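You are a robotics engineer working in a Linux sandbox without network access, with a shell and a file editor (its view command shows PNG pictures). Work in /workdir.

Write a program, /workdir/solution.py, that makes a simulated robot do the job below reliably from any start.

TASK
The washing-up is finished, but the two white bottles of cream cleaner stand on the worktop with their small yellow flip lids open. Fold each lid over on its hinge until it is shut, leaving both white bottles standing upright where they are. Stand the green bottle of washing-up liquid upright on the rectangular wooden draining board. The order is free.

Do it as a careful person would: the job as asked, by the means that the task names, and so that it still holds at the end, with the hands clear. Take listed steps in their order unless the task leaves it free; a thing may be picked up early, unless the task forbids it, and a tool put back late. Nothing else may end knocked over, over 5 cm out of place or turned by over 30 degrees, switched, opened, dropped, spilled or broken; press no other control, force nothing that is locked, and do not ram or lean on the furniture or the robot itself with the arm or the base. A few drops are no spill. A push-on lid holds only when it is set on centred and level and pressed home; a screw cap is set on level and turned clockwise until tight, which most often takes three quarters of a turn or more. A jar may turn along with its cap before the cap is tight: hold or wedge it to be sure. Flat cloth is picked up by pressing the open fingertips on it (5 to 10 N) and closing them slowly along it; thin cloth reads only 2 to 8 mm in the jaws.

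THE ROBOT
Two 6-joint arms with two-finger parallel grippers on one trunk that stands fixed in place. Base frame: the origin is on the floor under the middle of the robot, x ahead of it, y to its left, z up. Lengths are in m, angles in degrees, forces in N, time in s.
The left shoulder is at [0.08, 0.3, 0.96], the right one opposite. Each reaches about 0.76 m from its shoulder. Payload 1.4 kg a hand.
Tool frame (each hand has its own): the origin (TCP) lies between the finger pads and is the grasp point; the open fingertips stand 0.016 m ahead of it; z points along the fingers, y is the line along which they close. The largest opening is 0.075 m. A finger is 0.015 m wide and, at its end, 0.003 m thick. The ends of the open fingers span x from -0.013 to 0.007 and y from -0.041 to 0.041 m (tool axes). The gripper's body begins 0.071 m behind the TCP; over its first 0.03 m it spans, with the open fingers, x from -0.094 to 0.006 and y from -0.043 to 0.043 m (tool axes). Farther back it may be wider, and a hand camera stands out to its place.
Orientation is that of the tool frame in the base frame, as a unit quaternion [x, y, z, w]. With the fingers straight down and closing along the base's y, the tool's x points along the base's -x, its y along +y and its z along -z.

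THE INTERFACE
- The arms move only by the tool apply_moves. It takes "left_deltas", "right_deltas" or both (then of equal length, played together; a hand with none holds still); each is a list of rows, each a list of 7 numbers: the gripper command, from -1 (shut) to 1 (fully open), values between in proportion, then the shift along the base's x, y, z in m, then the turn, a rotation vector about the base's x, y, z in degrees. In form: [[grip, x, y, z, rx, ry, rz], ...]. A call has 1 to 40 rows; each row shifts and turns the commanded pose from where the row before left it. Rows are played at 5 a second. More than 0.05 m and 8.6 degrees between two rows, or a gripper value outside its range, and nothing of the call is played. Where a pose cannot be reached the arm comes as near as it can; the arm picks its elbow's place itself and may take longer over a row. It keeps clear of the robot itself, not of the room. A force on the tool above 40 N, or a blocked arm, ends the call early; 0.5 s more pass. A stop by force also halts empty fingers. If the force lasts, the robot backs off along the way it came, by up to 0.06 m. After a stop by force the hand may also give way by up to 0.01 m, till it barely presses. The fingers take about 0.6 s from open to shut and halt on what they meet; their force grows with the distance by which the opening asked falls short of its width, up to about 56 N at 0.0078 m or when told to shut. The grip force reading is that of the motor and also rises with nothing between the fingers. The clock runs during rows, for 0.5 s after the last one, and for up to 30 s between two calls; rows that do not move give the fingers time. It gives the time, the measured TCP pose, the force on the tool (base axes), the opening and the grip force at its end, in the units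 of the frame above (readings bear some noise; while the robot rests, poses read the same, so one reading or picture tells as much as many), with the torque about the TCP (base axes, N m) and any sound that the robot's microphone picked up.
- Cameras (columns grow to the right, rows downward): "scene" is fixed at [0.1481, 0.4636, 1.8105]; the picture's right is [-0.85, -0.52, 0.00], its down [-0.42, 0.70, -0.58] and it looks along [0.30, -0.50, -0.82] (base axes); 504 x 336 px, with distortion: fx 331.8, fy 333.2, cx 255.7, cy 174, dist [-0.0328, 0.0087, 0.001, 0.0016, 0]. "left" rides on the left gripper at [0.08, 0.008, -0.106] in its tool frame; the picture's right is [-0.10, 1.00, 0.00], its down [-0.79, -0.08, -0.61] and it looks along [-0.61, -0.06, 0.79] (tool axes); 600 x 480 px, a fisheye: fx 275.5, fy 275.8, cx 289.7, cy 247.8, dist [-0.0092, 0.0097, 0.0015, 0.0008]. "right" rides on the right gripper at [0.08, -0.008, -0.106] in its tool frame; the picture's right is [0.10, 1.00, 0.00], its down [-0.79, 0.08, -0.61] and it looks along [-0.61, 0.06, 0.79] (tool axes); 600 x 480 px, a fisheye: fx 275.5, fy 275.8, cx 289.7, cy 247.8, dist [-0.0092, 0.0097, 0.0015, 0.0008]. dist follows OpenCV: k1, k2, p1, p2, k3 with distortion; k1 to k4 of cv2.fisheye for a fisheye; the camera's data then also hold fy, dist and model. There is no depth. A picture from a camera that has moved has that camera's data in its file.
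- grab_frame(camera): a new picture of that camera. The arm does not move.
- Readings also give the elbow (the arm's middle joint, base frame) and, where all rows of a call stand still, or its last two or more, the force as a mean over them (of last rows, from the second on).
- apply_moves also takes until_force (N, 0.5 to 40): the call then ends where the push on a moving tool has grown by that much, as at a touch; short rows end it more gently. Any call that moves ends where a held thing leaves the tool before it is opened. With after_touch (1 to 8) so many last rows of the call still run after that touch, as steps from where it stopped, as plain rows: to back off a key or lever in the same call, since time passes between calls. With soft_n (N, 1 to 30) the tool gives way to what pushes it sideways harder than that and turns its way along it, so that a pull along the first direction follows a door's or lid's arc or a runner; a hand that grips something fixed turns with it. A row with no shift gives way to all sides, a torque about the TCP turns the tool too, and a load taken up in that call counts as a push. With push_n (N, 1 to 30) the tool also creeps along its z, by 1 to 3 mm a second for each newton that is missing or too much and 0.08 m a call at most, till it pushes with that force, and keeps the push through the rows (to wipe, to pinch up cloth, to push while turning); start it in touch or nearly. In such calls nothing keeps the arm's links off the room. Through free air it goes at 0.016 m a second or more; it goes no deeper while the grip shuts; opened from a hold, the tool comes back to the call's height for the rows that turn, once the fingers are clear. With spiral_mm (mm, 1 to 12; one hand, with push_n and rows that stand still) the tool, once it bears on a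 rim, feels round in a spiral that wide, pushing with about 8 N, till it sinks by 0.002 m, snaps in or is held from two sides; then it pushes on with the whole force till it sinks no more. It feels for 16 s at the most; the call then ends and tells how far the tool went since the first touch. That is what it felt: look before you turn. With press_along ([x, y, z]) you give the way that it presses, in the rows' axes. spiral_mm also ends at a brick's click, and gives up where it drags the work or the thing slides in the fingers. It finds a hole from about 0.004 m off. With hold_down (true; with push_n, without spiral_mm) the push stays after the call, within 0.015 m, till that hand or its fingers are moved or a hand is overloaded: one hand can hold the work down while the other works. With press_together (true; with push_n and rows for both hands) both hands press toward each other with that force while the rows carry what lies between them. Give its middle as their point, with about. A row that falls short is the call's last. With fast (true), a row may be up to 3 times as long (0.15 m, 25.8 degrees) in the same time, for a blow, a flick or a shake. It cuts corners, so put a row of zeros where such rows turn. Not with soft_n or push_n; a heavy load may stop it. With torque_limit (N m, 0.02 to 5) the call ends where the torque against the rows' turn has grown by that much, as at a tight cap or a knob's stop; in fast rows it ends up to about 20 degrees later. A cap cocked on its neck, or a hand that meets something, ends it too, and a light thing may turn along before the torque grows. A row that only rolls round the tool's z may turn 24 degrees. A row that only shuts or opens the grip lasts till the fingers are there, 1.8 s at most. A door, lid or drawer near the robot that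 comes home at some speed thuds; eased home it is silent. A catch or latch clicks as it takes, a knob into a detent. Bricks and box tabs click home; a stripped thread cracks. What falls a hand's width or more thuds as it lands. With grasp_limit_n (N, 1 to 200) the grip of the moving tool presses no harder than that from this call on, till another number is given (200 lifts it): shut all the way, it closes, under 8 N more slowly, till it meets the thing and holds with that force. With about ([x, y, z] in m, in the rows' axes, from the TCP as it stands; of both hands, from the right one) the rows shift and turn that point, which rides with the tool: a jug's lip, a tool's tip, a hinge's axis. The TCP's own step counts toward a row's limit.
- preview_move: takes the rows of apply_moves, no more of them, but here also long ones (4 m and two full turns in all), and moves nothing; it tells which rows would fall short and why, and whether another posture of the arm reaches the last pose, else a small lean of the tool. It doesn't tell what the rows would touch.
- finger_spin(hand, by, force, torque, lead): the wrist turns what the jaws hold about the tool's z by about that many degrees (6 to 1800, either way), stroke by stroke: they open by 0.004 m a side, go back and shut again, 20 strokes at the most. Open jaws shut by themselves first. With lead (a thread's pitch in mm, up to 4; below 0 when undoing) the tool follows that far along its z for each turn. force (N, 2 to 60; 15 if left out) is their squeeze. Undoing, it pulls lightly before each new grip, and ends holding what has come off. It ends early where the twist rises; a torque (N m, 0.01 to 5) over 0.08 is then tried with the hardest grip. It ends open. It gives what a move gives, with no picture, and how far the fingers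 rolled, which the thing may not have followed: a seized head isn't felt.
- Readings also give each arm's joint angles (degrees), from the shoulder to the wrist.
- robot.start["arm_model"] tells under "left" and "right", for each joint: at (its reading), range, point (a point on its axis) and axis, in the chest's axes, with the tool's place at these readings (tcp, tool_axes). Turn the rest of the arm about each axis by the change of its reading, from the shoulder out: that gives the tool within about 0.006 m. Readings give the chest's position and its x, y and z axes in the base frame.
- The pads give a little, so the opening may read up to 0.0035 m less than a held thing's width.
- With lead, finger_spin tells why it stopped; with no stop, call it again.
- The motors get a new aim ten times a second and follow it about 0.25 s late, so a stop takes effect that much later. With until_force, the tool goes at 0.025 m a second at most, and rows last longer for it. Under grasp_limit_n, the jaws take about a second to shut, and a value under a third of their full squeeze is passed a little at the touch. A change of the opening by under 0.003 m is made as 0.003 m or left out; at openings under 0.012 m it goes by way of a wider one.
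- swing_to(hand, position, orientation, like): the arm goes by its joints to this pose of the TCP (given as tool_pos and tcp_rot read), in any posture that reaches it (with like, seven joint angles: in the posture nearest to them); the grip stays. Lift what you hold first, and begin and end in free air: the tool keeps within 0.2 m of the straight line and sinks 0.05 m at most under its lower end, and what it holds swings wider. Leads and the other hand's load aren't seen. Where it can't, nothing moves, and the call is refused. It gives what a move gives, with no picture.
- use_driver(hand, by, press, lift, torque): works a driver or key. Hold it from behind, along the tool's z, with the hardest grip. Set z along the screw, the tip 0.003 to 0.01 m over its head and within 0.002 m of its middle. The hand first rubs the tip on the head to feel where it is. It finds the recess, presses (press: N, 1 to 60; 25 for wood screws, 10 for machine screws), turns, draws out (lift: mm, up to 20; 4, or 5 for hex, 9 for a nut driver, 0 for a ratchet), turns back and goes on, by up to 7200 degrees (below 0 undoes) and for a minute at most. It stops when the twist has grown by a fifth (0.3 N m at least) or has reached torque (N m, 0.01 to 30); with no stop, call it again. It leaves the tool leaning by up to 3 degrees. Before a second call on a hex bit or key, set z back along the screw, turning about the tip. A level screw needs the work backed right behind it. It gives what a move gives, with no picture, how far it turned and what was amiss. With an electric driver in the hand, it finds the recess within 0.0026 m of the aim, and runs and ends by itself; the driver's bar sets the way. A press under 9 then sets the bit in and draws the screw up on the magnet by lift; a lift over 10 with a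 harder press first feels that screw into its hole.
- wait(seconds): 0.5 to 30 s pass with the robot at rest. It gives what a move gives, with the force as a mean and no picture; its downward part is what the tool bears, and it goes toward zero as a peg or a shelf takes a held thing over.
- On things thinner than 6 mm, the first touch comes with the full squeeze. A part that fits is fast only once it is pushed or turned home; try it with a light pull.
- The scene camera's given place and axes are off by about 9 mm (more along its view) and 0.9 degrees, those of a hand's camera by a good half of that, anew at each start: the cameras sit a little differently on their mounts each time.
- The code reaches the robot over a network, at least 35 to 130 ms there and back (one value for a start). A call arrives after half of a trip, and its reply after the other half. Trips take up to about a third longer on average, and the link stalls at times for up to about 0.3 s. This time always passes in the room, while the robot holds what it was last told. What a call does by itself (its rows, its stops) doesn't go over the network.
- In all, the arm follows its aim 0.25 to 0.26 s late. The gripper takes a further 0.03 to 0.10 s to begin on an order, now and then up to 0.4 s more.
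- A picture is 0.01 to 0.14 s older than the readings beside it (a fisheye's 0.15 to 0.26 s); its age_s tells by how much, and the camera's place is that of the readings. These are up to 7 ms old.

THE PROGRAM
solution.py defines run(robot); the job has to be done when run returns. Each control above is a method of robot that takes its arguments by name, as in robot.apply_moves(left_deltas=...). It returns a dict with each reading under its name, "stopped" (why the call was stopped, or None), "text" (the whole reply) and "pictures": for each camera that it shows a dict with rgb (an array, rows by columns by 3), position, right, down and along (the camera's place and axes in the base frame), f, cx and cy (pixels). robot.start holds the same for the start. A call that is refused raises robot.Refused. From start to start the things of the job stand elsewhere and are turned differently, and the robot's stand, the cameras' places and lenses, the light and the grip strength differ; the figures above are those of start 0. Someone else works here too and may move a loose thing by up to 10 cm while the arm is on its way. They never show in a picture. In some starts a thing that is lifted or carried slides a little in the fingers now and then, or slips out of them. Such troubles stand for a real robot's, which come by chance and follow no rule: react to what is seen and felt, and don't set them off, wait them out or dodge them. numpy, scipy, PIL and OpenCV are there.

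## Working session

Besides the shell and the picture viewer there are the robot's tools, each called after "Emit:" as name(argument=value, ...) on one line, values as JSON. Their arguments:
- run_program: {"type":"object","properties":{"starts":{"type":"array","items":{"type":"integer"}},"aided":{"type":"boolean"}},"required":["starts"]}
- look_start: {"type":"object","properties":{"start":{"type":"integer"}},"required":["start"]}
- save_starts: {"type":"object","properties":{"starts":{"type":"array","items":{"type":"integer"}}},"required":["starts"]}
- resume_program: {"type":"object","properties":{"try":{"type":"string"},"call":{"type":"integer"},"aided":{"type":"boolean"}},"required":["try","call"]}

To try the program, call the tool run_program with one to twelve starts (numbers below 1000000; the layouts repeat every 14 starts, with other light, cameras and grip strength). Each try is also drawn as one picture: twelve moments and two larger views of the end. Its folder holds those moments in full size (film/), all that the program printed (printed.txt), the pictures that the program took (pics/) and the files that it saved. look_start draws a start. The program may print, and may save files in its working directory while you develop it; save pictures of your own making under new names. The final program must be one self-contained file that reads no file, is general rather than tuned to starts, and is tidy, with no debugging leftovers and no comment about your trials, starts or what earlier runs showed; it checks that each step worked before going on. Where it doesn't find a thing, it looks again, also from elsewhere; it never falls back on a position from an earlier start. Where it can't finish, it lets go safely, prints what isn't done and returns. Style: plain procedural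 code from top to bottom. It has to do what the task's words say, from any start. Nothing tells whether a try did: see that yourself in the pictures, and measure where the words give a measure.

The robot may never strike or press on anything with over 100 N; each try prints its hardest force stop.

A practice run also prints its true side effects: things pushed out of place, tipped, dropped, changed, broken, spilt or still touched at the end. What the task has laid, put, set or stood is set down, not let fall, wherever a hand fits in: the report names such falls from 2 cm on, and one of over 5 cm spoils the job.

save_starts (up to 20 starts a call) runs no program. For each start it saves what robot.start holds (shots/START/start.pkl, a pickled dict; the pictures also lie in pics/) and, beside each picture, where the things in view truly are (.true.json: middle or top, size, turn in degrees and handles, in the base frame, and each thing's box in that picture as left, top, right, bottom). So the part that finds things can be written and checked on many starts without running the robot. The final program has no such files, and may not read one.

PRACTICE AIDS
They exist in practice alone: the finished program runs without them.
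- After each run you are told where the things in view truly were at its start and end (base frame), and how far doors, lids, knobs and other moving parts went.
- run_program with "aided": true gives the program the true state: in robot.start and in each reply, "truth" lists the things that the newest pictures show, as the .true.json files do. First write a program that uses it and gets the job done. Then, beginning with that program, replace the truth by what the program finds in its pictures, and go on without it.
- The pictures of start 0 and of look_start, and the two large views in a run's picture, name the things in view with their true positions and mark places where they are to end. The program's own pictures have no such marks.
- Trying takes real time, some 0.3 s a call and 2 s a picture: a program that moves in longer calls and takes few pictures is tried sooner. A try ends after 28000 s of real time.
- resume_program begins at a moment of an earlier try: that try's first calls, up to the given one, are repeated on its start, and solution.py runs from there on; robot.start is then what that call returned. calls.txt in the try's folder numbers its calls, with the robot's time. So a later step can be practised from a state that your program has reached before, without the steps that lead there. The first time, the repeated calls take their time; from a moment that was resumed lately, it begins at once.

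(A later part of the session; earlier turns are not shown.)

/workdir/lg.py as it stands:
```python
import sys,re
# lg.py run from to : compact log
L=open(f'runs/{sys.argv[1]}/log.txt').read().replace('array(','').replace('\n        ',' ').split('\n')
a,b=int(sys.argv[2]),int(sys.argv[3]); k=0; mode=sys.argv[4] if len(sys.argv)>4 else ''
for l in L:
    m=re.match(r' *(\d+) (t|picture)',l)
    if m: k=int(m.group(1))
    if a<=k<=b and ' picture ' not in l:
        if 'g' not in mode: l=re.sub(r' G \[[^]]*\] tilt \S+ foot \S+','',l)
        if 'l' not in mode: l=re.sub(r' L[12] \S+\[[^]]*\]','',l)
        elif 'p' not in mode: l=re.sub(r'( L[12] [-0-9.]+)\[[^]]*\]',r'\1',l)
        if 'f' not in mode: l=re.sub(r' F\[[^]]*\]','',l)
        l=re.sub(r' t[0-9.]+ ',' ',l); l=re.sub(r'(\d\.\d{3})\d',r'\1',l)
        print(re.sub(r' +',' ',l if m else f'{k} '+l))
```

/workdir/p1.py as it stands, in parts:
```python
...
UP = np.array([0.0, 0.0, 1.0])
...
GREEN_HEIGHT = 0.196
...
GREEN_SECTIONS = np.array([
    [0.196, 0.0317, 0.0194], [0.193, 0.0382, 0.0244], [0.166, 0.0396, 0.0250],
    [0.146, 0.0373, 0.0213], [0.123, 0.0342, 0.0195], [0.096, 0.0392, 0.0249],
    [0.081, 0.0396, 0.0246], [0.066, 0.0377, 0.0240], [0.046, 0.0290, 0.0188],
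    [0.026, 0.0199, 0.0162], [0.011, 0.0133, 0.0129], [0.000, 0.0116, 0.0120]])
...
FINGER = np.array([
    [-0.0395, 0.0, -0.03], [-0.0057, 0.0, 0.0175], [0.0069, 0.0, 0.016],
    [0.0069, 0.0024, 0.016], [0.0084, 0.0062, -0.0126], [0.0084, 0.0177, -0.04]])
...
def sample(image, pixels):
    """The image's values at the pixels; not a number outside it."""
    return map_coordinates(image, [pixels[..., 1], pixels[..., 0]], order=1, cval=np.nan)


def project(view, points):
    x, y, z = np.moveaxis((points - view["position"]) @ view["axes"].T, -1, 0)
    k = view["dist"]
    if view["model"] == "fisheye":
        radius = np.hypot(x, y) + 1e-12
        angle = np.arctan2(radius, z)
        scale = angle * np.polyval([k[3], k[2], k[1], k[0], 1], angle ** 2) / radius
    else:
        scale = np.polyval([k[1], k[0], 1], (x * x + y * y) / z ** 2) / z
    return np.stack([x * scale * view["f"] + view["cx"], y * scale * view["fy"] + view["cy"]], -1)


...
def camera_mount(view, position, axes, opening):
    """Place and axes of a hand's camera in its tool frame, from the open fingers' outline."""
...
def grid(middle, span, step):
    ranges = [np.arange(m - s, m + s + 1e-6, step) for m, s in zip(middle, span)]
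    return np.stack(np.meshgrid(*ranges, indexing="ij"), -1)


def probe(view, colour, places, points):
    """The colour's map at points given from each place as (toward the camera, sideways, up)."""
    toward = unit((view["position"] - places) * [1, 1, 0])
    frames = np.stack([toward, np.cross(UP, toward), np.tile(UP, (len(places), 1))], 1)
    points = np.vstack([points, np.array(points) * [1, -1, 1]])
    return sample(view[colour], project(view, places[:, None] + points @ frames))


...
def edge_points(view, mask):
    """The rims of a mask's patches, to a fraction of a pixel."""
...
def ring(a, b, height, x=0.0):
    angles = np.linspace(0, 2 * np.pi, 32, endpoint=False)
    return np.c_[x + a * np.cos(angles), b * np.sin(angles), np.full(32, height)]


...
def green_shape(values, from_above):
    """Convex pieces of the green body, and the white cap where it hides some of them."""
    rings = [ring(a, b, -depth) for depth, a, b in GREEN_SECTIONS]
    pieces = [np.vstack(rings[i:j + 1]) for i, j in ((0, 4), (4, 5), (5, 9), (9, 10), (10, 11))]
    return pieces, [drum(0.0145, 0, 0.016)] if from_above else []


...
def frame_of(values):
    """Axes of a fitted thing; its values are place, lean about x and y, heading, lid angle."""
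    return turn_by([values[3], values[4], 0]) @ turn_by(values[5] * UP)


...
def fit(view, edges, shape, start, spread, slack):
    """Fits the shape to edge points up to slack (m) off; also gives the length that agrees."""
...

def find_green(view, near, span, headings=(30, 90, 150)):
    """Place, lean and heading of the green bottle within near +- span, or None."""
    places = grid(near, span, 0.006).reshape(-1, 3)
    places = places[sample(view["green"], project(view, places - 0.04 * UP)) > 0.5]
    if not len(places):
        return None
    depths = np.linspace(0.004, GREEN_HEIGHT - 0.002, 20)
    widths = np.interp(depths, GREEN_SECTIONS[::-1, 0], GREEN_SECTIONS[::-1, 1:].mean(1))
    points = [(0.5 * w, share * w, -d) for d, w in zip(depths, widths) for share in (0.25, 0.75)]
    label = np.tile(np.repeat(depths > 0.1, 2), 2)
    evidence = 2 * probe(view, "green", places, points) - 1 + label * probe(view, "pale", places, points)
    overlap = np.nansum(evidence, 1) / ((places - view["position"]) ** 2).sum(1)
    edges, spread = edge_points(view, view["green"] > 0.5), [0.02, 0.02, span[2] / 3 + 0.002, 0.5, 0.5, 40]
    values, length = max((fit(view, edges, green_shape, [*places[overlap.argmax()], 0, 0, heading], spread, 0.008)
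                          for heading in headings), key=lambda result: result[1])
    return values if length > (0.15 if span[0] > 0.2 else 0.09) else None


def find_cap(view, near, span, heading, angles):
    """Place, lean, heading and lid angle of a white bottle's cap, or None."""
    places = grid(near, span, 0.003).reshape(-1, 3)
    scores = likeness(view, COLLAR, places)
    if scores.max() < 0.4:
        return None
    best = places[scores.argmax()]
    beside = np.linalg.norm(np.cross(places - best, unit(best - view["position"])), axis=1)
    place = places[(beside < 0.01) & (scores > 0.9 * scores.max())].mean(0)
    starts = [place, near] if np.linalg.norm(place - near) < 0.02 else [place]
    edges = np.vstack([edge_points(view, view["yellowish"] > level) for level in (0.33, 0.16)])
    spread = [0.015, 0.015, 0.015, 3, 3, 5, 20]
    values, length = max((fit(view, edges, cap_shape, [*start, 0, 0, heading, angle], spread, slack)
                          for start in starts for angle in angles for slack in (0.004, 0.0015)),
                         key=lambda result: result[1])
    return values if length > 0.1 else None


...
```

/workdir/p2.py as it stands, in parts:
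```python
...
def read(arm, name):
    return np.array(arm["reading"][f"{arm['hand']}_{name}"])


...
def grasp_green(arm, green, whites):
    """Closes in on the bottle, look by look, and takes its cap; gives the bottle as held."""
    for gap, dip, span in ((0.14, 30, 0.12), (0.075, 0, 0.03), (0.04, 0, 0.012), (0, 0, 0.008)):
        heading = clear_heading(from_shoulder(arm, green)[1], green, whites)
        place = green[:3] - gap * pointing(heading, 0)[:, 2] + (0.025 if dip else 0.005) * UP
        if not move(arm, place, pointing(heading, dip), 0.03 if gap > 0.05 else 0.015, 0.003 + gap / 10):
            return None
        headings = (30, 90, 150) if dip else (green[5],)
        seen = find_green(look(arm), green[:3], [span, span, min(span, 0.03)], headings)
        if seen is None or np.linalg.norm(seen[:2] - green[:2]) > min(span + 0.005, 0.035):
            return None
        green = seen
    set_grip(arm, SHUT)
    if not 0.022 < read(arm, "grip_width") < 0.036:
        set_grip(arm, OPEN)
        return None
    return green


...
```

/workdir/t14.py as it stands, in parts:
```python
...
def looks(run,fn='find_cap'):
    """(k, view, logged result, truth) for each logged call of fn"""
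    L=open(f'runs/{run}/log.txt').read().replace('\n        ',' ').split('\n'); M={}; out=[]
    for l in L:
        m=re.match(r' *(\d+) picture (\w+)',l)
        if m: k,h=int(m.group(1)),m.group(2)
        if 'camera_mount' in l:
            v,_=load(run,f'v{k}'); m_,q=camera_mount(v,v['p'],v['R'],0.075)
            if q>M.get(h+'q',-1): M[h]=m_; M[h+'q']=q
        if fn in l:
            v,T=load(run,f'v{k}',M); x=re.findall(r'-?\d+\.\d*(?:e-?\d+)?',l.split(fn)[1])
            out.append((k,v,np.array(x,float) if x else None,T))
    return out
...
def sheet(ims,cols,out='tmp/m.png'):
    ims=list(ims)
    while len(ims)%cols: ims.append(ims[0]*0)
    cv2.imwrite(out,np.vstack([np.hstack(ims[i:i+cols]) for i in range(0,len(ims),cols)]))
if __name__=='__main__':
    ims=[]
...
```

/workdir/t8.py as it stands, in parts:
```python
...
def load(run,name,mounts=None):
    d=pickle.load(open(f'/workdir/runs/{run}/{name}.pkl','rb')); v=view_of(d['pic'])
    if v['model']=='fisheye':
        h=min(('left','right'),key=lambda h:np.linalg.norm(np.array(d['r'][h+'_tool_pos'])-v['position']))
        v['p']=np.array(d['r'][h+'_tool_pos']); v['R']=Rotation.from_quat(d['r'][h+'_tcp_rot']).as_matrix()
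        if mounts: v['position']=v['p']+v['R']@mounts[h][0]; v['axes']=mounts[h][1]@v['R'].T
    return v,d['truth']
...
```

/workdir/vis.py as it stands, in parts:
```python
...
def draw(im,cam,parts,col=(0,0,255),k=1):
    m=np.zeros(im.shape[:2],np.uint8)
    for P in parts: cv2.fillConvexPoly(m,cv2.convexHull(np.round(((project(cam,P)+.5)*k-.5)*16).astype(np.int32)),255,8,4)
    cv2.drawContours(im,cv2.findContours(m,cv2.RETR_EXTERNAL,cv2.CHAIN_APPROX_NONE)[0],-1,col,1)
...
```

View /workdir/tmp/m.png

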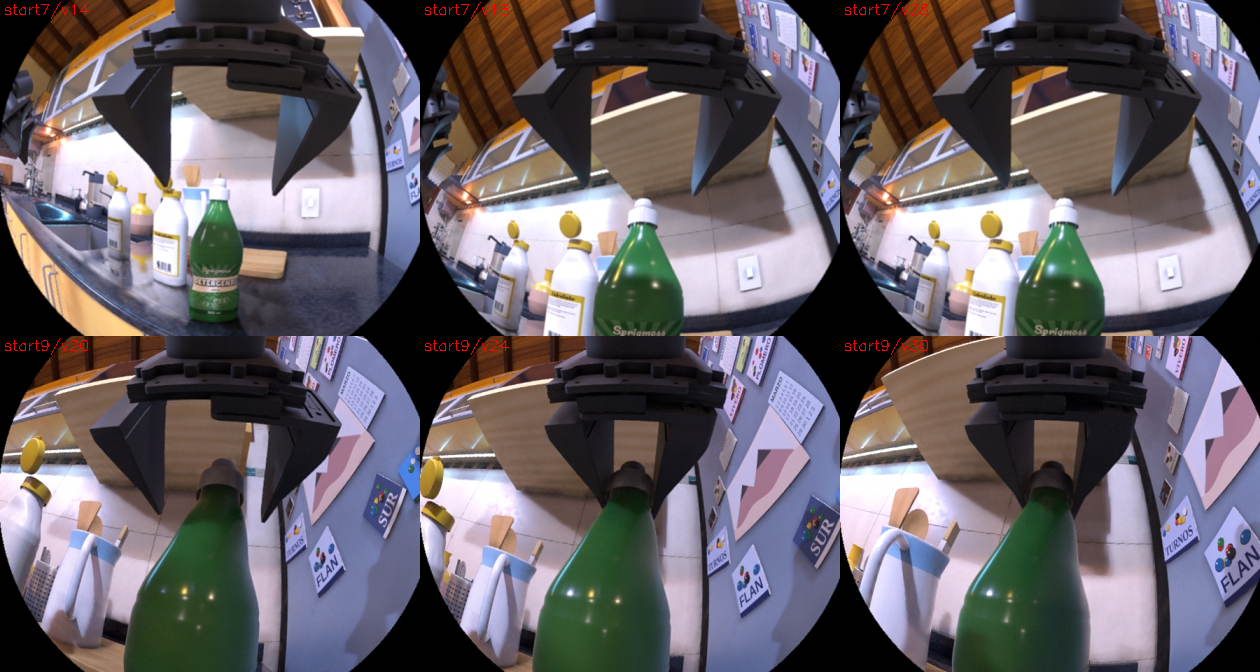

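```bash
cd /workdir && cat > t17.py <<'EOF'
from t14 import *
import p1
ims=[]
def dbg(v,near,span,headings):
    places = grid(near, span, 0.006).reshape(-1, 3)
    places = places[sample(v["green"], project(v, places - 0.04 * UP)) > 0.5]
    depths = np.linspace(0.004, GREEN_HEIGHT - 0.002, 20)
    widths = np.interp(depths, GREEN_SECTIONS[::-1, 0], GREEN_SECTIONS[::-1, 1:].mean(1))
    points = [(0.5 * w, share * w, -d) for d, w in zip(depths, widths) for share in (0.25, 0.75)]
    label = np.tile(np.repeat(depths > 0.1, 2), 2)
    evidence = 2 * probe(v, "green", places, points) - 1 + label * probe(v, "pale", places, points)
    overlap = np.nansum(evidence, 1) / ((places - v["position"]) ** 2).sum(1)
    edges, spread = edge_points(v, v["green"] > 0.5), [0.02, 0.02, span[2] / 3 + 0.002, 0.5, 0.5, 40]
    res=[fit(v, edges, green_shape, [*places[overlap.argmax()], 0, 0, h], spread, 0.008) for h in headings]
    print(' seed',places[overlap.argmax()],[(x,round(l,3)) for x,l in res])
    x,l=max(res,key=lambda r:r[1])
    im=v['rgb'][:,:,::-1].copy(); draw(im,v,[x[:3]+p@frame_of(x).T for p in green_shape(x,False)[0]],k=1)
    for e in edges.astype(int): im[min(e[1],479),min(e[0],599)]=(0,255,255)
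    ims.append(im[::-1,::-1][120:,100:500].copy())
    return x,l
if __name__=='__main__':
  for run,ks in (('019_start7',(16,28,40,36)),('019_start9',(20,24,30))):
    last=None
    for k,v,x,T in looks(run,'find_green'):
        if k in ks and k!=36:
            near=last[:3].copy(); span=[0.03]*3
            if run[-1]=='9' and k>20: near=v['p']+[0,0,-0.016]; span=[0.006,0.006,0.018]
            print(run,k,near); dbg(v,near,span,(last[5],))
        if x is not None: last=x
  sheet(ims,3)
EOF
python3 t17.py
```

```text
019_start7 16 [ 0.4563 -0.1282  1.0842]
 seed [ 0.4263 -0.1522  1.0542] [(array([  0.3995,  -0.1607,   1.0528,  -0.2222,  -0.1147, 160.0783]), np.float64(0.022))]
019_start7 28 [ 0.4559 -0.127   1.0837]
 seed [ 0.4259 -0.151   1.0537] [(array([  0.3989,  -0.1603,   1.0523,  -0.3503,  -0.1733, 161.1409]), np.float64(0.022))]
019_start7 40 [ 0.4555 -0.1281  1.0823]
 seed [ 0.4255 -0.1521  1.0583] [(array([  0.4682,  -0.1281,   1.0858,  -1.9816,  -0.1376, 105.2334]), np.float64(0.228))]
019_start9 20 [ 0.4615 -0.3007  1.1025]
 seed [ 0.4435 -0.3007  1.0725] [(array([  0.4349,  -0.3036,   1.0763,   0.1036,   0.1888, 179.7315]), np.float64(0.048))]
019_start9 24 [ 0.4659 -0.3002  1.1327]
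 seed [ 0.4659 -0.2942  1.1387] [(array([  0.4615,  -0.2994,   1.1435,   1.2212,  -0.6221, 165.3226]), np.float64(0.138))]
019_start9 30 [ 0.5725 -0.2716  1.1356]
 seed [ 0.5665 -0.2656  1.1236] [(array([  0.5698,  -0.2661,   1.139 ,  -0.4639,  -0.2669, 174.658 ]), np.float64(0.083))]
```

View /workdir/tmp/m.png

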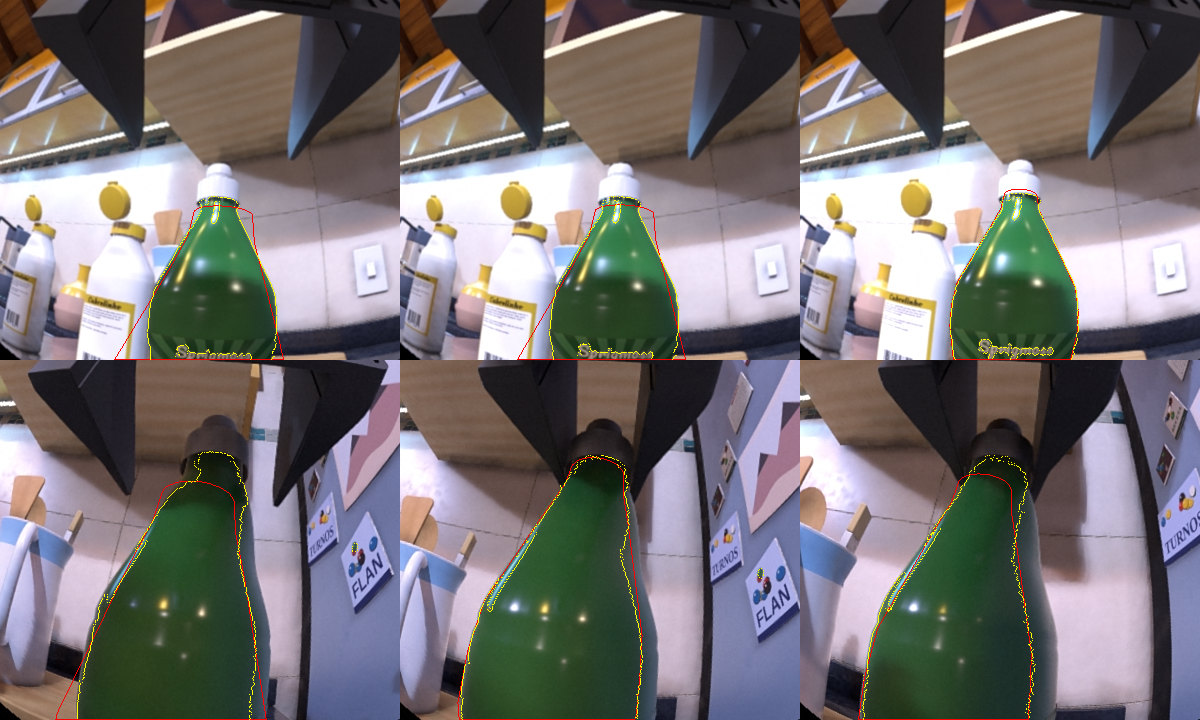

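```bash
cd /workdir && cat > t18.py <<'EOF'
# cache all find_green looks of the logged runs
from t14 import *
import multiprocessing as mp
def job(run):
    out=[]; L=open(f'runs/{run}/log.txt').read().replace('\n        ',' ').split('\n'); M={}; pics=[]; last=None; lastmove=''
    for l in L:
        m=re.match(r' *(\d+) picture (\w+)',l)
        if m:
            k,h=int(m.group(1)),m.group(2); pics.append((k,h,lastmove))
        elif re.match(r' *\d+ t',l): lastmove=l
        if 'camera_mount' in l:
            v,_=load(run,f'v{k}'); m_,q=camera_mount(v,v['p'],v['R'],0.075)
            if q>M.get(h+'q',-1): M[h]=m_; M[h+'q']=q
    return run,M,pics
if __name__=='__main__':
    runs=[d[5:] for d in sorted(glob.glob('runs/019_start*')+glob.glob('runs/015_start*'))]
    with mp.Pool(8) as p: R=p.map(job,runs)
    pickle.dump({r:(M,pics) for r,M,pics in R},open('tmp/cache.pkl','wb'))
    for r,M,pics in R: print(r,{h:(np.round(M[h][0]*1000),round(M[h+'q'],2)) for h in ('left','right')})
EOF
nproc; time python3 t18.py
```

```text
2
015_start1 {'left': (array([  81.,    6., -111.]), np.float64(0.91)), 'right': (array([  88.,   -2., -113.]), np.float64(0.94))}
015_start11 {'left': (array([  82.,    6., -111.]), np.float64(0.95)), 'right': (array([ 77.,  -9., -93.]), np.float64(0.95))}
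015_start6 {'left': (array([  73.,   11., -101.]), np.float64(0.96)), 'right': (array([  77.,  -12., -107.]), np.float64(0.91))}
019_start0 {'left': (array([  84.,    5., -108.]), np.float64(0.91)), 'right': (array([ 71.,  -3., -96.]), np.float64(0.89))}
019_start2 {'left': (array([ 68.,   7., -97.]), np.float64(0.84)), 'right': (array([  77.,   -2., -102.]), np.float64(0.91))}
019_start3 {'left': (array([  77.,    6., -105.]), np.float64(0.9)), 'right': (array([  83.,  -10., -104.]), np.float64(0.98))}
019_start4 {'left': (array([  86.,   11., -109.]), np.float64(0.94)), 'right': (array([  79.,   -9., -110.]), np.float64(0.95))}
019_start5 {'left': (array([  76.,    3., -100.]), np.float64(0.9)), 'right': (array([ 82., -12., -91.]), np.float64(0.98))}
019_start7 {'left': (array([  80.,    5., -110.]), np.float64(0.91)), 'right': (array([  72.,   -5., -100.]), np.float64(0.96))}
019_start8 {'left': (array([ 78.,   6., -99.]), np.float64(0.98)), 'right': (array([  75.,   -3., -105.]), np.float64(1.0))}
019_start9 {'left': (array([ 76.,   8., -98.]), np.float64(0.91)), 'right': (array([  79.,  -12., -103.]), np.float64(0.96))}
real	0m5.176s
user	0m9.477s
sys	0m0.324s
```

```bash
cd /workdir && cat > t19.py <<'EOF'
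from t14 import *
C=pickle.load(open('tmp/cache.pkl','rb')); ims=[]
for run in ('019_start2','019_start3','019_start8'):
    M,pics=C[run]; n=0
    for k,h,_ in pics:
        if h=='left' and n<3:
            n+=1; v,T=load(run,f'v{k}'); m,q=camera_mount(v,v['p'],v['R'],0.075)
            print(run,k,np.round(m[0]*1000,1),np.round(Rotation.from_matrix(m[1]@M['left'][1].T).as_rotvec(degrees=True),2),round(q,2))
            im=v['rgb'][:,:,::-1].copy(); cam=dict(v,position=m[0],axes=m[1])
            for side in (1,-1):
                uv=project(cam,FINGER*[1,side,1]+[0,side*0.0375,0]); cv2.polylines(im,[np.round(uv*16).astype(np.int32)],False,(0,0,255),1,cv2.LINE_AA,4)
            ims.append(im[::-1,::-1][60:320,90:530].copy())
sheet(ims,3)
EOF
python3 t19.py
```

```text
019_start2 10 [ 68.    7.3 -97.3] [-0.  0.  0.] 0.84
019_start2 49 [ 68.    7.2 -97.2] [-0.   -0.03 -0.01] 0.84
019_start2 54 [ 68.2   7.1 -97.6] [ 0.01 -0.07  0.03] 0.78
019_start3 10 [  80.4    3.4 -119.9] [0.01 0.03 0.28] 0.37
019_start3 51 [  77.3    6.2 -104.8] [-0.01  0.1   0.04] 0.79
019_start3 56 [  77.3    6.  -104.6] [ 0. -0.  0.] 0.9
019_start8 13 [ 77.9   6.  -98.9] [0.12 0.16 0.01] 0.8
019_start8 57 [ 78.1   5.9 -99.3] [0.14 0.14 0.07] 0.8
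019_start8 64 [ 77.7   5.6 -98.9] [-0. -0. -0.] 0.98
```

View /workdir/tmp/m.png

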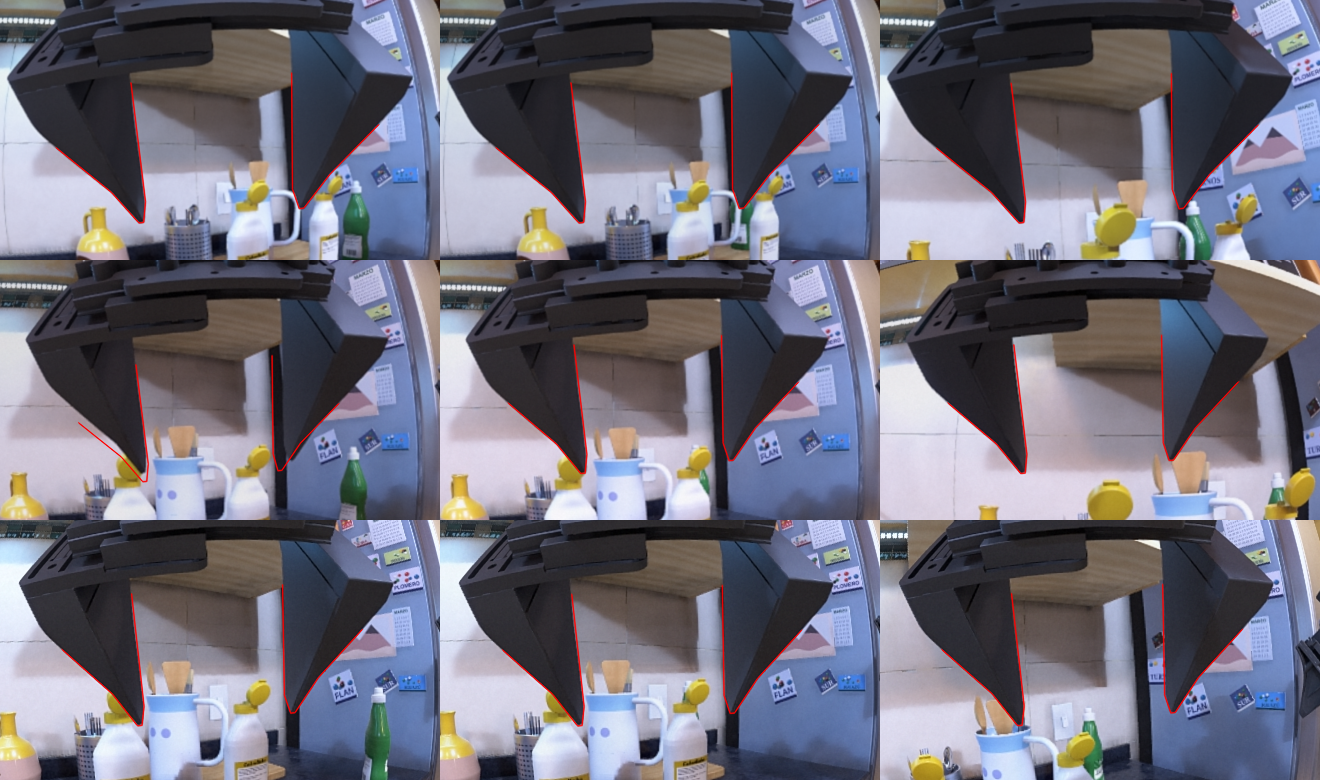

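```bash
cd /workdir && python3 - <<'EOF'
s=open('p1.py').read()
old=s[s.index('    edges, spread = edge_points(view, view["green"] > 0.5)'):s.index('def find_cap(')]
new='''    ray = places[overlap.argmax()] - view["position"]
    starts = [view["position"] + ray * stretch for stretch in (1, 1.15, 1.3)] + [near]
    starts = [start for start in starts if np.all(np.abs(start - near) < np.add(span, 0.01))]
    edges = edge_points(view, view["green"] > 0.5)
    spread = [0.02, 0.02, span[2] / 3 + 0.002, 0.5, 0.5, 40]
    values, length = max((fit(view, edges, green_shape, [*start, 0, 0, heading], spread, 0.008)
                          for start in starts for heading in headings), key=lambda found: found[1])
    return values if length > (0.15 if span[0] > 0.2 else 0.09) else None


'''
open('p1b.py','w').write(s.replace(old,new))
EOF
cat > t20.py <<'EOF'
from t14 import *
import importlib,multiprocessing as mp
C=pickle.load(open('tmp/cache.pkl','rb'))
mods=[importlib.import_module(m) for m in sys.argv[1:]]
def job(run):
    M,pics=C[run]; out=[]; rng=np.random.default_rng(1); prev=None; S=0
    lg={k:x for k,v,x,T in looks(run,'find_green')}
    first=min(lg)
    for k,h,mv in pics:
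        d=pickle.load(open(f'runs/{run}/v{k}.pkl','rb'))
        if h!='scene' and d['r'][h+'_grip_width']<0.07: continue
        G=[t for t in d['truth'] or [] if t['name']=='washing-up liquid']
        if not G: continue
        G=np.array(G[0]['centre'])+[0,0,0.084]
        v,T=load(run,f'v{k}',M)
        if h!='scene' and abs(np.degrees(np.arcsin(-v['R'][2,2]))-38)>3:
            if k not in lg: continue
            gap=np.linalg.norm((v['p']-G)[:2]); dip=np.degrees(np.arcsin(-v['R'][2,2]))
            span=0.12 if dip>15 else 0.03 if gap>0.058 else 0.012 if gap>0.02 else 0.008
            near=prev[:3]; args=(near,[span,span,min(span,.03)],(30,90,150) if dip>15 else (prev[5],)); kind='c%d'%(span*1000)
        else:
            args=(np.array([0.55,-0.1,G[2]]),[0.3,0.6,0.06*(h!='scene')]); kind=h[0]+('H' if h=='right' and v['p'][2]>1.18 else '')
        line=f'{run[4:]:8s}{k:4d} {kind:5s}'; res=[]
        for m in mods:
            t=time.time(); x=m.find_green(v,*args); res.append(x)
            line+=' | '+('None' if x is None else '%s %4.0f'%(np.round((x[:3]-G)*1000).astype(int),x[5]%180)).ljust(22)+' %.1fs'%(time.time()-t)
        if x is not None and h=='right': prev=x
        same=all((a is None)==(res[0] is None) and (a is None or np.linalg.norm(a[:3]-res[0][:3])<0.004) for a in res)
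        out.append((same and res[0] is not None,line))
    return out
if __name__=='__main__':
    with mp.Pool(2) as p: R=p.map(job,list(C))
    A=[x for r in R for x in r]; open('tmp/t20.txt','w').write('\n'.join(l for s,l in A))
    print(len(A)); print('\n'.join(l for s,l in A if not s))
EOF
time OMP_NUM_THREADS=1 python3 t20.py p1 p1b
```

```text
171
start1    10 l     | [ 18 -49 -45]  133     0.4s | [  72 -145  -61]  149  0.7s
start1    16 c30   | [  4  -3 -14]  126     0.1s | [ 12   0 -10]   76     0.2s
start1    22 c8    | [  0  -3 -16]   60     0.1s | [ 11  -1 -10]   83     0.2s
start1    46 c30   | None                   0.1s | None                   0.2s
start11   47 c30   | None                   0.0s | None                   0.0s
start6    48 c30   | None                   0.0s | None                   0.0s
start0    10 l     | [ 44 -42  -3]  134     0.4s | [ 183 -250  -20]  173  1.1s
start0    57 l     | [ 36 -36  -4]  131     0.5s | [ 171 -256  -22]  172  1.2s
start0    96 r     | [-32  -1  44]   64     0.4s | [-6  3 45]  126        0.9s
start0   100 rH    | [-57   6  48]  137     0.4s | [ 7  9 39]  120        1.0s
start2    10 l     | [ -9  15 -23]  179     0.4s | [ 33 -61 -32]   34     1.0s
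start2    14 c120  | [12 -3  3]   16        0.3s | [69 -7 -1]  148        1.0s
start2    47 r     | [-4 15  5]  170        0.4s | [14 15  1]   20        0.8s
start2    49 l     | None                   0.3s | None                   0.5s
start3    10 l     | [-22  13 -44]  173     0.3s | [ 21 -65 -57]   36     0.7s
start3    51 l     | None                   0.2s | None                   0.4s
start4    18 c12   | [12  0  6]   40        0.1s | [6 0 7]   33           0.2s
start4    35 c120  | [15  3  2]   32        0.3s | [10  2  6]   29        1.0s
start4    39 c12   | [10  1  4]   42        0.1s | [4 1 5]   35           0.1s
start4    59 c12   | [11  0  5]   39        0.1s | [6 0 5]   35           0.1s
start5    48 r     | [-21 -12 -18]   70     0.4s | [ -4 -11 -19]   79     1.0s
start5    49 s     | None                   0.2s | None                   0.4s
start7    16 c30   | None                   0.1s | [10 -1 -8]  106        0.3s
start7    28 c30   | None                   0.1s | [10  0 -8]  105        0.3s
start7    36 rH    | [-35 -15  -2]  138     0.3s | [-12  -8 -15]  112     1.0s
start7    72 l     | None                   0.2s | None                   0.4s
start8    55 r     | [-69 -43   6]   64     0.4s | [ -1 -25  -2]  128     1.0s
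start8    57 l     | None                   0.2s | None                   0.4s
start8    61 r     | [-71 -43   6]   63     0.4s | [ -2 -24  -2]  128     1.0s
start8    67 rH    | [-63 -39  10]   74     0.4s | [ -5 -18  -1]  130     1.0s
start9    10 l     | [-10  21 -19]  162     0.4s | [ 32 -77 -34]   10     1.0s
start9    14 c120  | [15  7 -1]  159        0.3s | [7 5 6]  158           0.9s
real	1m27.646s
user	2m40.525s
sys	0m5.085s
```

```bash
cd /workdir && python3 - <<'EOF'
s=open('p1b.py').read()
s=s.replace('''for start in starts for heading in headings), key=lambda found: found[1])''','''for start in starts for heading in headings),
                         key=lambda found: found[1] / np.linalg.norm(found[0][:3] - view["position"]))''')
open('p1b.py','w').write(s)
EOF
time OMP_NUM_THREADS=1 python3 t20.py p1 p1b
```

```text
171
start1    16 c30   | [  4  -3 -14]  126     0.1s | [ 12   0 -10]   76     0.2s
start1    22 c8    | [  0  -3 -16]   60     0.1s | [ 11  -1 -10]   83     0.2s
start1    46 c30   | None                   0.1s | None                   0.2s
start11   47 c30   | None                   0.0s | None                   0.0s
start6    48 c30   | None                   0.0s | None                   0.0s
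start0    96 r     | [-32  -1  44]   64     0.4s | [-6  3 45]  126        0.9s
start0   100 rH    | [-57   6  48]  137     0.4s | [ 2  9 41]  122        1.0s
start2    14 c120  | [12 -3  3]   16        0.3s | [25 -3 11]    1        0.9s
start2    18 c12   | [12 -2  6]   20        0.1s | [18 -2  7]   26        0.2s
start2    47 r     | [-4 15  5]  170        0.3s | [14 15  1]   20        0.7s
start2    49 l     | None                   0.3s | None                   0.5s
start3    51 l     | None                   0.2s | None                   0.4s
start4    18 c12   | [12  0  5]   40        0.1s | [6 0 7]   33           0.1s
start4    35 c120  | [15  3  2]   32        0.3s | [10  2  6]   29        0.9s
start4    39 c12   | [10  1  4]   42        0.1s | [4 1 5]   35           0.1s
start4    57 c30   | [15  1 10]   37        0.1s | [9 0 9]   33           0.1s
start5    48 r     | [-21 -12 -18]   70     0.4s | [ -4 -11 -19]   79     1.0s
start5    49 s     | None                   0.2s | None                   0.4s
start7    16 c30   | None                   0.1s | [10 -1 -8]  106        0.3s
start7    28 c30   | None                   0.1s | [10  0 -8]  105        0.3s
start7    36 rH    | [-35 -15  -2]  138     0.3s | [-12  -8 -15]  112     1.0s
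start7    72 l     | None                   0.2s | None                   0.4s
start8    55 r     | [-69 -43   6]   64     0.4s | [ -1 -25  -2]  128     1.0s
start8    57 l     | None                   0.2s | None                   0.4s
start8    61 r     | [-71 -43   6]   63     0.4s | [ -6 -25  -1]  130     1.0s
start8    67 rH    | [-63 -39  10]   74     0.4s | [ -5 -18  -1]  130     1.1s
start9    14 c120  | [15  7 -1]  159        0.3s | [7 5 6]  158           1.0s
real	1m21.967s
user	2m31.625s
sys	0m5.080s
```

```bash
cd /workdir && cat >> p1b.py <<'EOF'
EOF
python3 - <<'EOF'
s=open('/workdir/p1b.py').read()
s=s.replace("    places = grid(near, span, 0.006).reshape(-1, 3)\n    places = places[sample(view[\"green\"]","    headings = (30, 90, 150)\n    places = grid(near, span, 0.006).reshape(-1, 3)\n    places = places[sample(view[\"green\"]")
open('/workdir/p1c.py','w').write(s)
EOF
sed -i "s/        line=f'{run\[4:\]:8s}/        if os.environ.get('CLOSE') and kind[0]!='c' and not (kind=='rH'): continue\n&/" t20.py
CLOSE=1 OMP_NUM_THREADS=1 python3 t20.py p1b p1c >/dev/null; sed 's/ [0-9].[0-9]s//g' tmp/t20.txt | tr -s ' ' | cut -c6- | awk '{printf "%s%s", $0, (NR%2? "   ##   ":"\n")}'
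```

```text
1 12 rH | [-6 0 -9] 123 | [-6 0 -9] 123    ##   1 14 c120 | [ -1 3 -10] 125 | [ -1 3 -10] 125 
1 16 c30 | [ 12 0 -10] 76 | [ 10 -1 -11] 74    ##   1 19 c12 | [ 2 -3 -13] 62 | [ 1 -3 -13] 62 
1 22 c8 | [ 10 -1 -10] 81 | [ 4 -4 -12] 127    ##   1 46 c30 | None | None 
11 12 rH | [12 -2 3] 96 | [12 -2 3] 96    ##   11 14 c120 | [11 0 2] 104 | [11 0 2] 104 
11 16 c30 | [2 0 6] 139 | [2 0 6] 139    ##   11 19 c12 | [4 2 7] 136 | [3 2 7] 137 
11 21 c8 | [2 3 7] 136 | [2 3 7] 136    ##   11 47 c30 | None | None 
6 13 rH | [13 9 -1] 138 | [13 9 -1] 138    ##   6 15 c120 | [7 6 6] 143 | [7 6 6] 143 
6 17 c30 | [ 4 1 11] 147 | [ 3 1 11] 144    ##   6 20 c12 | [ 6 0 11] 148 | [ 6 1 10] 143 
6 22 c8 | [ 3 -1 10] 147 | [ 3 -1 10] 147    ##   6 48 c30 | None | None 
0 12 rH | [ 9 9 28] 118 | [ 9 9 28] 118    ##   0 14 c120 | [10 1 25] 116 | [10 1 25] 116 
0 16 c30 | [ 0 -2 27] 110 | [ 0 -2 27] 110    ##   0 18 c12 | [-2 -2 26] 117 | [-2 -2 26] 117 
0 20 c8 | [-5 -1 22] 118 | [-5 -1 23] 118    ##   0 39 rH | [10 7 25] 115 | [10 7 25] 115 
0 41 c120 | [ 7 1 25] 119 | [ 7 1 25] 119    ##   0 43 c30 | [-1 -1 26] 110 | [ 0 -1 26] 100 
0 45 c12 | [-3 -2 25] 112 | [-2 -2 25] 95    ##   0 47 c8 | [-5 -1 22] 117 | [-5 -1 22] 116 
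0 59 rH | [12 9 22] 115 | [12 9 22] 115    ##   0 61 c120 | [ 7 1 25] 119 | [ 7 1 25] 119 
0 63 c30 | [ 0 -1 26] 110 | [ 1 -1 26] 99    ##   0 65 c12 | [-1 -1 27] 117 | [-1 -1 27] 96 
0 67 c8 | [-4 1 22] 118 | [-4 1 22] 118    ##   0 100 rH | [ 2 9 41] 122 | [ 2 9 41] 122 
2 12 rH | [21 0 8] 12 | [21 0 8] 12    ##   2 14 c120 | [25 -3 11] 1 | [25 -3 11] 1 
2 16 c30 | [ 8 -5 8] 8 | [ 7 -5 8] 8    ##   2 18 c12 | [12 -2 6] 19 | [17 -2 7] 26 
2 20 c8 | [ 9 -1 8] 27 | [12 0 9] 32    ##   2 51 rH | [15 10 12] 19 | [15 10 12] 19 
3 12 rH | [ 29 -1 -18] 167 | [ 29 -1 -18] 167    ##   3 14 c120 | [18 4 -2] 172 | [18 4 -2] 172 
3 16 c12 | [14 6 5] 170 | [14 6 5] 170    ##   3 18 c12 | [13 8 3] 168 | [13 8 4] 167 
3 20 c8 | [9 9 6] 168 | [9 9 6] 168    ##   3 53 rH | [10 -1 10] 172 | [10 -1 10] 172 
4 12 rH | [13 6 5] 35 | [13 6 5] 35    ##   4 14 c120 | [10 1 7] 29 | [10 1 7] 29 
4 16 c30 | [ 5 -1 8] 29 | [ 5 -1 8] 29    ##   4 18 c12 | [5 0 7] 33 | [6 0 7] 34 
4 20 c8 | [ 2 -3 7] 32 | [ 2 -3 7] 32    ##   4 33 rH | [14 7 3] 36 | [14 7 3] 36 
4 35 c120 | [10 2 6] 29 | [10 2 6] 29    ##   4 37 c30 | [6 0 8] 32 | [6 0 8] 32 
4 39 c12 | [4 1 5] 36 | [4 1 5] 35    ##   4 41 c8 | [1 0 6] 31 | [1 0 6] 31 
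4 53 rH | [15 6 4] 33 | [15 6 4] 33    ##   4 55 c120 | [11 2 6] 27 | [11 2 6] 27 
4 57 c30 | [9 0 9] 33 | [16 1 10] 39    ##   4 59 c12 | [6 0 5] 35 | [6 0 5] 35 
4 61 c8 | [ 0 -1 5] 27 | [ 0 -1 5] 28    ##   4 92 rH | [10 12 13] 29 | [10 12 13] 29 
5 12 rH | [ 5 -10 -8] 93 | [ 5 -10 -8] 93    ##   5 14 c120 | [ 5 -4 -7] 97 | [ 5 -4 -7] 97 
5 16 c30 | [10 0 -5] 106 | [ 8 0 -6] 126    ##   5 18 c12 | [ 9 2 -5] 105 | [ 9 2 -5] 105 
5 20 c8 | [ 7 1 -4] 98 | [ 7 1 -4] 98    ##   5 52 rH | [ -1 -11 -7] 81 | [ -1 -11 -7] 81 
7 12 rH | [-11 -8 -15] 114 | [-11 -8 -15] 114    ##   7 14 c120 | [ -3 -2 -14] 115 | [ -3 -2 -14] 115 
7 16 c30 | [10 -1 -8] 106 | [ 9 -1 -8] 105    ##   7 24 rH | [-11 -8 -15] 112 | [-11 -8 -15] 112 
7 26 c120 | [ -4 -1 -14] 115 | [ -4 -1 -14] 115    ##   7 28 c30 | [10 0 -8] 105 | [ 9 -1 -8] 104 
7 36 rH | [-12 -8 -15] 112 | [-12 -8 -15] 112    ##   7 38 c120 | [ -4 -1 -14] 115 | [ -4 -1 -14] 115 
7 40 c30 | [ 9 -1 -10] 105 | [ 9 -1 -10] 106    ##   7 42 c12 | [11 -1 -7] 113 | [10 -1 -8] 112 
7 44 c8 | [11 -3 -5] 112 | [11 -3 -5] 111    ##   7 74 rH | [-18 0 -23] 92 | [-18 0 -23] 92 
8 15 rH | [ 4 -3 -1] 118 | [ 4 -3 -1] 118    ##   8 17 c120 | [ 2 -6 -4] 127 | [ 2 -6 -4] 127 
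8 19 c30 | [ 7 -2 -3] 122 | [ 8 -2 -3] 121    ##   8 21 c12 | [ 5 -2 -2] 125 | [ 6 -2 -1] 123 
8 23 c8 | [6 2 0] 128 | [6 2 0] 128    ##   8 59 rH | [ -5 -18 3] 127 | [ -5 -18 3] 127 
8 67 rH | [ -5 -18 -1] 130 | [ -5 -18 -1] 130    ##   9 12 rH | [ 5 10 -5] 149 | [ 5 10 -5] 149 
9 14 c120 | [7 5 6] 158 | [7 5 6] 158    ##   9 16 c30 | [8 6 8] 164 | [8 6 8] 164 
9 18 c12 | [6 7 6] 163 | [6 7 5] 163    ##   9 20 c8 | [2 5 6] 168 | [3 5 7] 166 
9 52 rH | [ 3 12 1] 158 | [ 3 12 1] 158    ##   
```

```bash
cd /workdir && cat > t21.py <<'EOF'
from t14 import *
C=pickle.load(open('tmp/cache.pkl','rb'))
def neck_depth(view, place):
    depths = np.arange(-0.015, 0.04, 0.001)
    points = [(0.011, side, -depth) for side in (0.002, 0.006) for depth in depths]
    green = probe(view, "green", place[None], points).reshape(4, -1).max(0) > 0.5
    return depths[green.argmax()] if green.any() else None
for run,(M,pics) in C.items():
    o=[]
    for k,h,mv in pics:
        if h=='right':
            d=pickle.load(open(f'runs/{run}/v{k}.pkl','rb'))
            if 0.01<d['r']['right_grip_width']<0.04:
                v,T=load(run,f'v{k}',M); x=neck_depth(v,v['p']); o.append(None if x is None else round(x*1000))
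    print(run,o)
EOF
python3 t21.py
```

```text
015_start1 [6, 7, 7, 7, 7, 9]
015_start11 [6, 7, 7, 8, 8, 8, 9]
015_start6 [5, 5, 5, 5, 5, 5, 5]
019_start0 [6, 8, 9, 9, 9, 9, 9, 9]
019_start2 [-5, -4, -3, -3, -3, -4]
019_start3 [-6, -6, -5, -5, -5, -2, -2]
019_start4 [-9, -10, -7, -9, -9, -5]
019_start5 [5, 5, 5, 6, 7, 5, 9]
019_start7 [7, 7, 7, 7, 8, 8]
019_start8 [6, 6, 6, 6, 11, 12, 12, 12, 12]
019_start9 [2, 2, 2, 2, 4, 2, 3]
```

```bash
cd /workdir && cat > t21.py <<'EOF'
from t14 import *
C=pickle.load(open('tmp/cache.pkl','rb'))
def nd(view, place):
    depths = np.arange(-0.015, 0.04, 0.001)
    points = [(0.011, side, -depth) for side in (0.002, 0.006) for depth in depths]
    g = probe(view, "green", place[None], points).reshape(4, -1)
    return depths[0]+0.001*(1-np.median(g,0)).sum()
ims=[]
for run,(M,pics) in C.items():
    o=[];tz=[];I=[]
    for k,h,mv in pics:
        if h=='right':
            d=pickle.load(open(f'runs/{run}/v{k}.pkl','rb'))
            if 0.01<d['r']['right_grip_width']<0.04:
                v,T=load(run,f'v{k}',M); x=nd(v,v['p']); o.append(round(x*1000))
                G=[t for t in T if t['name']=='washing-up liquid']; tz.append(round(1000*(v['p'][2]-G[0]['centre'][2]-0.084)) if G else None)
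                c=project(v,v['p']).astype(int); I.append(cv2.resize(v['rgb'][c[1]-70:c[1]+50,c[0]-50:c[0]+50,::-1][::-1,::-1],None,fx=1.2,fy=1.2))
    print(run,o,tz); ims+=[I[0],I[-1]]
sheet(ims,8)
EOF
python3 t21.py
```

```text
015_start1 [8, 8, 8, 9, 9, 11] [-6, -5, -5, -5, -4, -3]
015_start11 [7, 8, 8, 9, 9, 9, 9] [15, 15, 15, 15, 16, 17, 18]
015_start6 [5, 5, 5, 5, 6, 6, 6] [19, 18, 18, 19, 19, 19, 19]
019_start0 [7, 9, 9, 9, 9, 9, 9, 10] [30, 35, 35, 35, 35, 36, 37, 38]
019_start2 [-3, -3, -3, -2, -3, -3] [16, 15, 16, 16, 16, 17]
019_start3 [-5, -4, -5, -4, -3, 0, -1] [14, 14, 14, 15, 15, 15, 27]
019_start4 [-8, -8, -5, -7, -6, -2] [11, 11, 12, 11, 12, 13]
019_start5 [6, 5, 6, 7, 8, 7, 9] [2, 2, 2, 3, 3, 3, 4]
019_start7 [7, 8, 7, 8, 8, 9] [1, 1, 2, 1, 1, 1]
019_start8 [9, 8, 8, 8, 17, 20, 18, 17, 16] [7, 7, 6, 7, 7, 7, 8, 8, 8]
019_start9 [3, 2, 2, 3, 4, 3, 4] [18, 16, 17, 18, 18, 18, 18]
```

View /workdir/tmp/m.png

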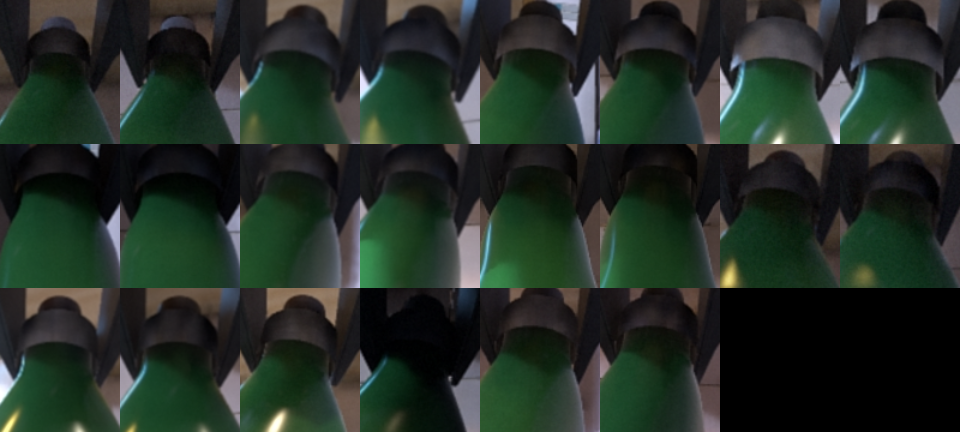

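```bash
cd /workdir && cat > t22.py <<'EOF'
from t14 import *
C=pickle.load(open('tmp/cache.pkl','rb'))
ims=[]
for run in ('019_start0','019_start2','019_start3','019_start4','019_start7','019_start9'):
    M,pics=C[run]; last=None
    for k,h,mv in pics:
        if h=='right':
            d=pickle.load(open(f'runs/{run}/v{k}.pkl','rb'))
            if 0.01<d['r']['right_grip_width']<0.04 and k>last[0]+3:
                v,T=load(run,f'v{k}',M); break
            last=(k,) if d['r']['right_grip_width']>0.07 else last
    im=np.clip(255*(v['rgb'][:,:,::-1]/255.)**0.55,0,255).astype(np.uint8); K=3; im=cv2.resize(im,None,fx=K,fy=K,interpolation=cv2.INTER_CUBIC)
    for z,r in ((-0.007,0.0145),(0.009,0.0145)):
        uv=project(v,v['p']+ring(r,r,z))*K+1; cv2.polylines(im,[uv.astype(np.int32)],True,(0,0,255),1,cv2.LINE_AA)
    c=(project(v,v['p'])*K).astype(int); im=im[c[1]-150:c[1]+250,c[0]-200:c[0]+200][::-1,::-1].copy(); cv2.putText(im,run[4:],(3,14),0,0.5,(0,255,255),1); ims.append(im)
sheet(ims,3)
EOF
python3 t22.py; for s in 2 3 4; do python3 lg.py 019_start$s 19 22 g | cut -c1-150; done
```

```text
 19 r n5 g1.00 d[45 1 6] r[ 0 -1 0] -> [ 0.551 -0.321 1.108 ] y-2.4 d0.3 r-0.0 w0.075/0 G [0.54, -0.318, 1.012] tilt 0 foot 0.9
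20 find_green [ 0.550 -0.318 1.104 -1.876 0.088 29.007]
 21 r n4 g-1.00 d[0 0 0] r[0 0 0] -> [ 0.552 -0.321 1.109] y-2.4 d-0.2 r0.0 w0.028/58 G [0.54, -0.32, 1.013] tilt 1 foot 0.9
 22 r n7 g-1.00 d[ 0 0 56] r[ 0 -11 0] -> [ 0.553 -0.321 1.112] y-2.3 d-1.1 r-0.1 w0.028/58 G [0.542, -0.32, 1.013] tilt 1 foot 0.9
 19 r n4 g1.00 d[38 7 7] r[ 0 -1 0] -> [ 0.532 -0.257 1.106] y5.3 d-0.1 r-0.0 w0.074/0 G [0.521, -0.265, 1.012] tilt 0 foot 0.9
20 find_green [ 0.530 -0.256 1.102 0.533 0.902 168.233]
 21 r n4 g-1.00 d[0 0 0] r[0 0 0] -> [ 0.533 -0.258 1.108] y4.9 d-0.5 r-0.1 w0.028/53 G [0.521, -0.263, 1.013] tilt 1 foot 0.9
 22 r n7 g-1.00 d[ 0 0 56] r[ 1 -11 0] -> [ 0.533 -0.258 1.112] y5.1 d-1.6 r-0.2 w0.028/53 G [0.523, -0.261, 1.015] tilt 1 foot 0.902
 19 r n5 g1.00 d[46 8 7] r[ 0 -1 0] -> [ 0.524 -0.213 1.108] y10.5 d0.2 r0.1 w0.075/0 G [0.514, -0.214, 1.012] tilt 0 foot 0.9
20 find_green [ 0.517 -0.216 1.103 -0.833 -0.024 35.074]
 21 r n4 g-1.00 d[0 0 0] r[0 0 0] -> [ 0.525 -0.213 1.11 ] y10.5 d-0.0 r0.1 w0.028/60 G [0.514, -0.214, 1.013] tilt 0 foot 0.9
 22 r n7 g-1.00 d[ 0 0 56] r[ 2 -11 0] -> [ 0.529 -0.212 1.150] y10.6 d-8.5 r0.2 w0.000/44 stopped in row 7 (right hand): the held thing left the tool
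```

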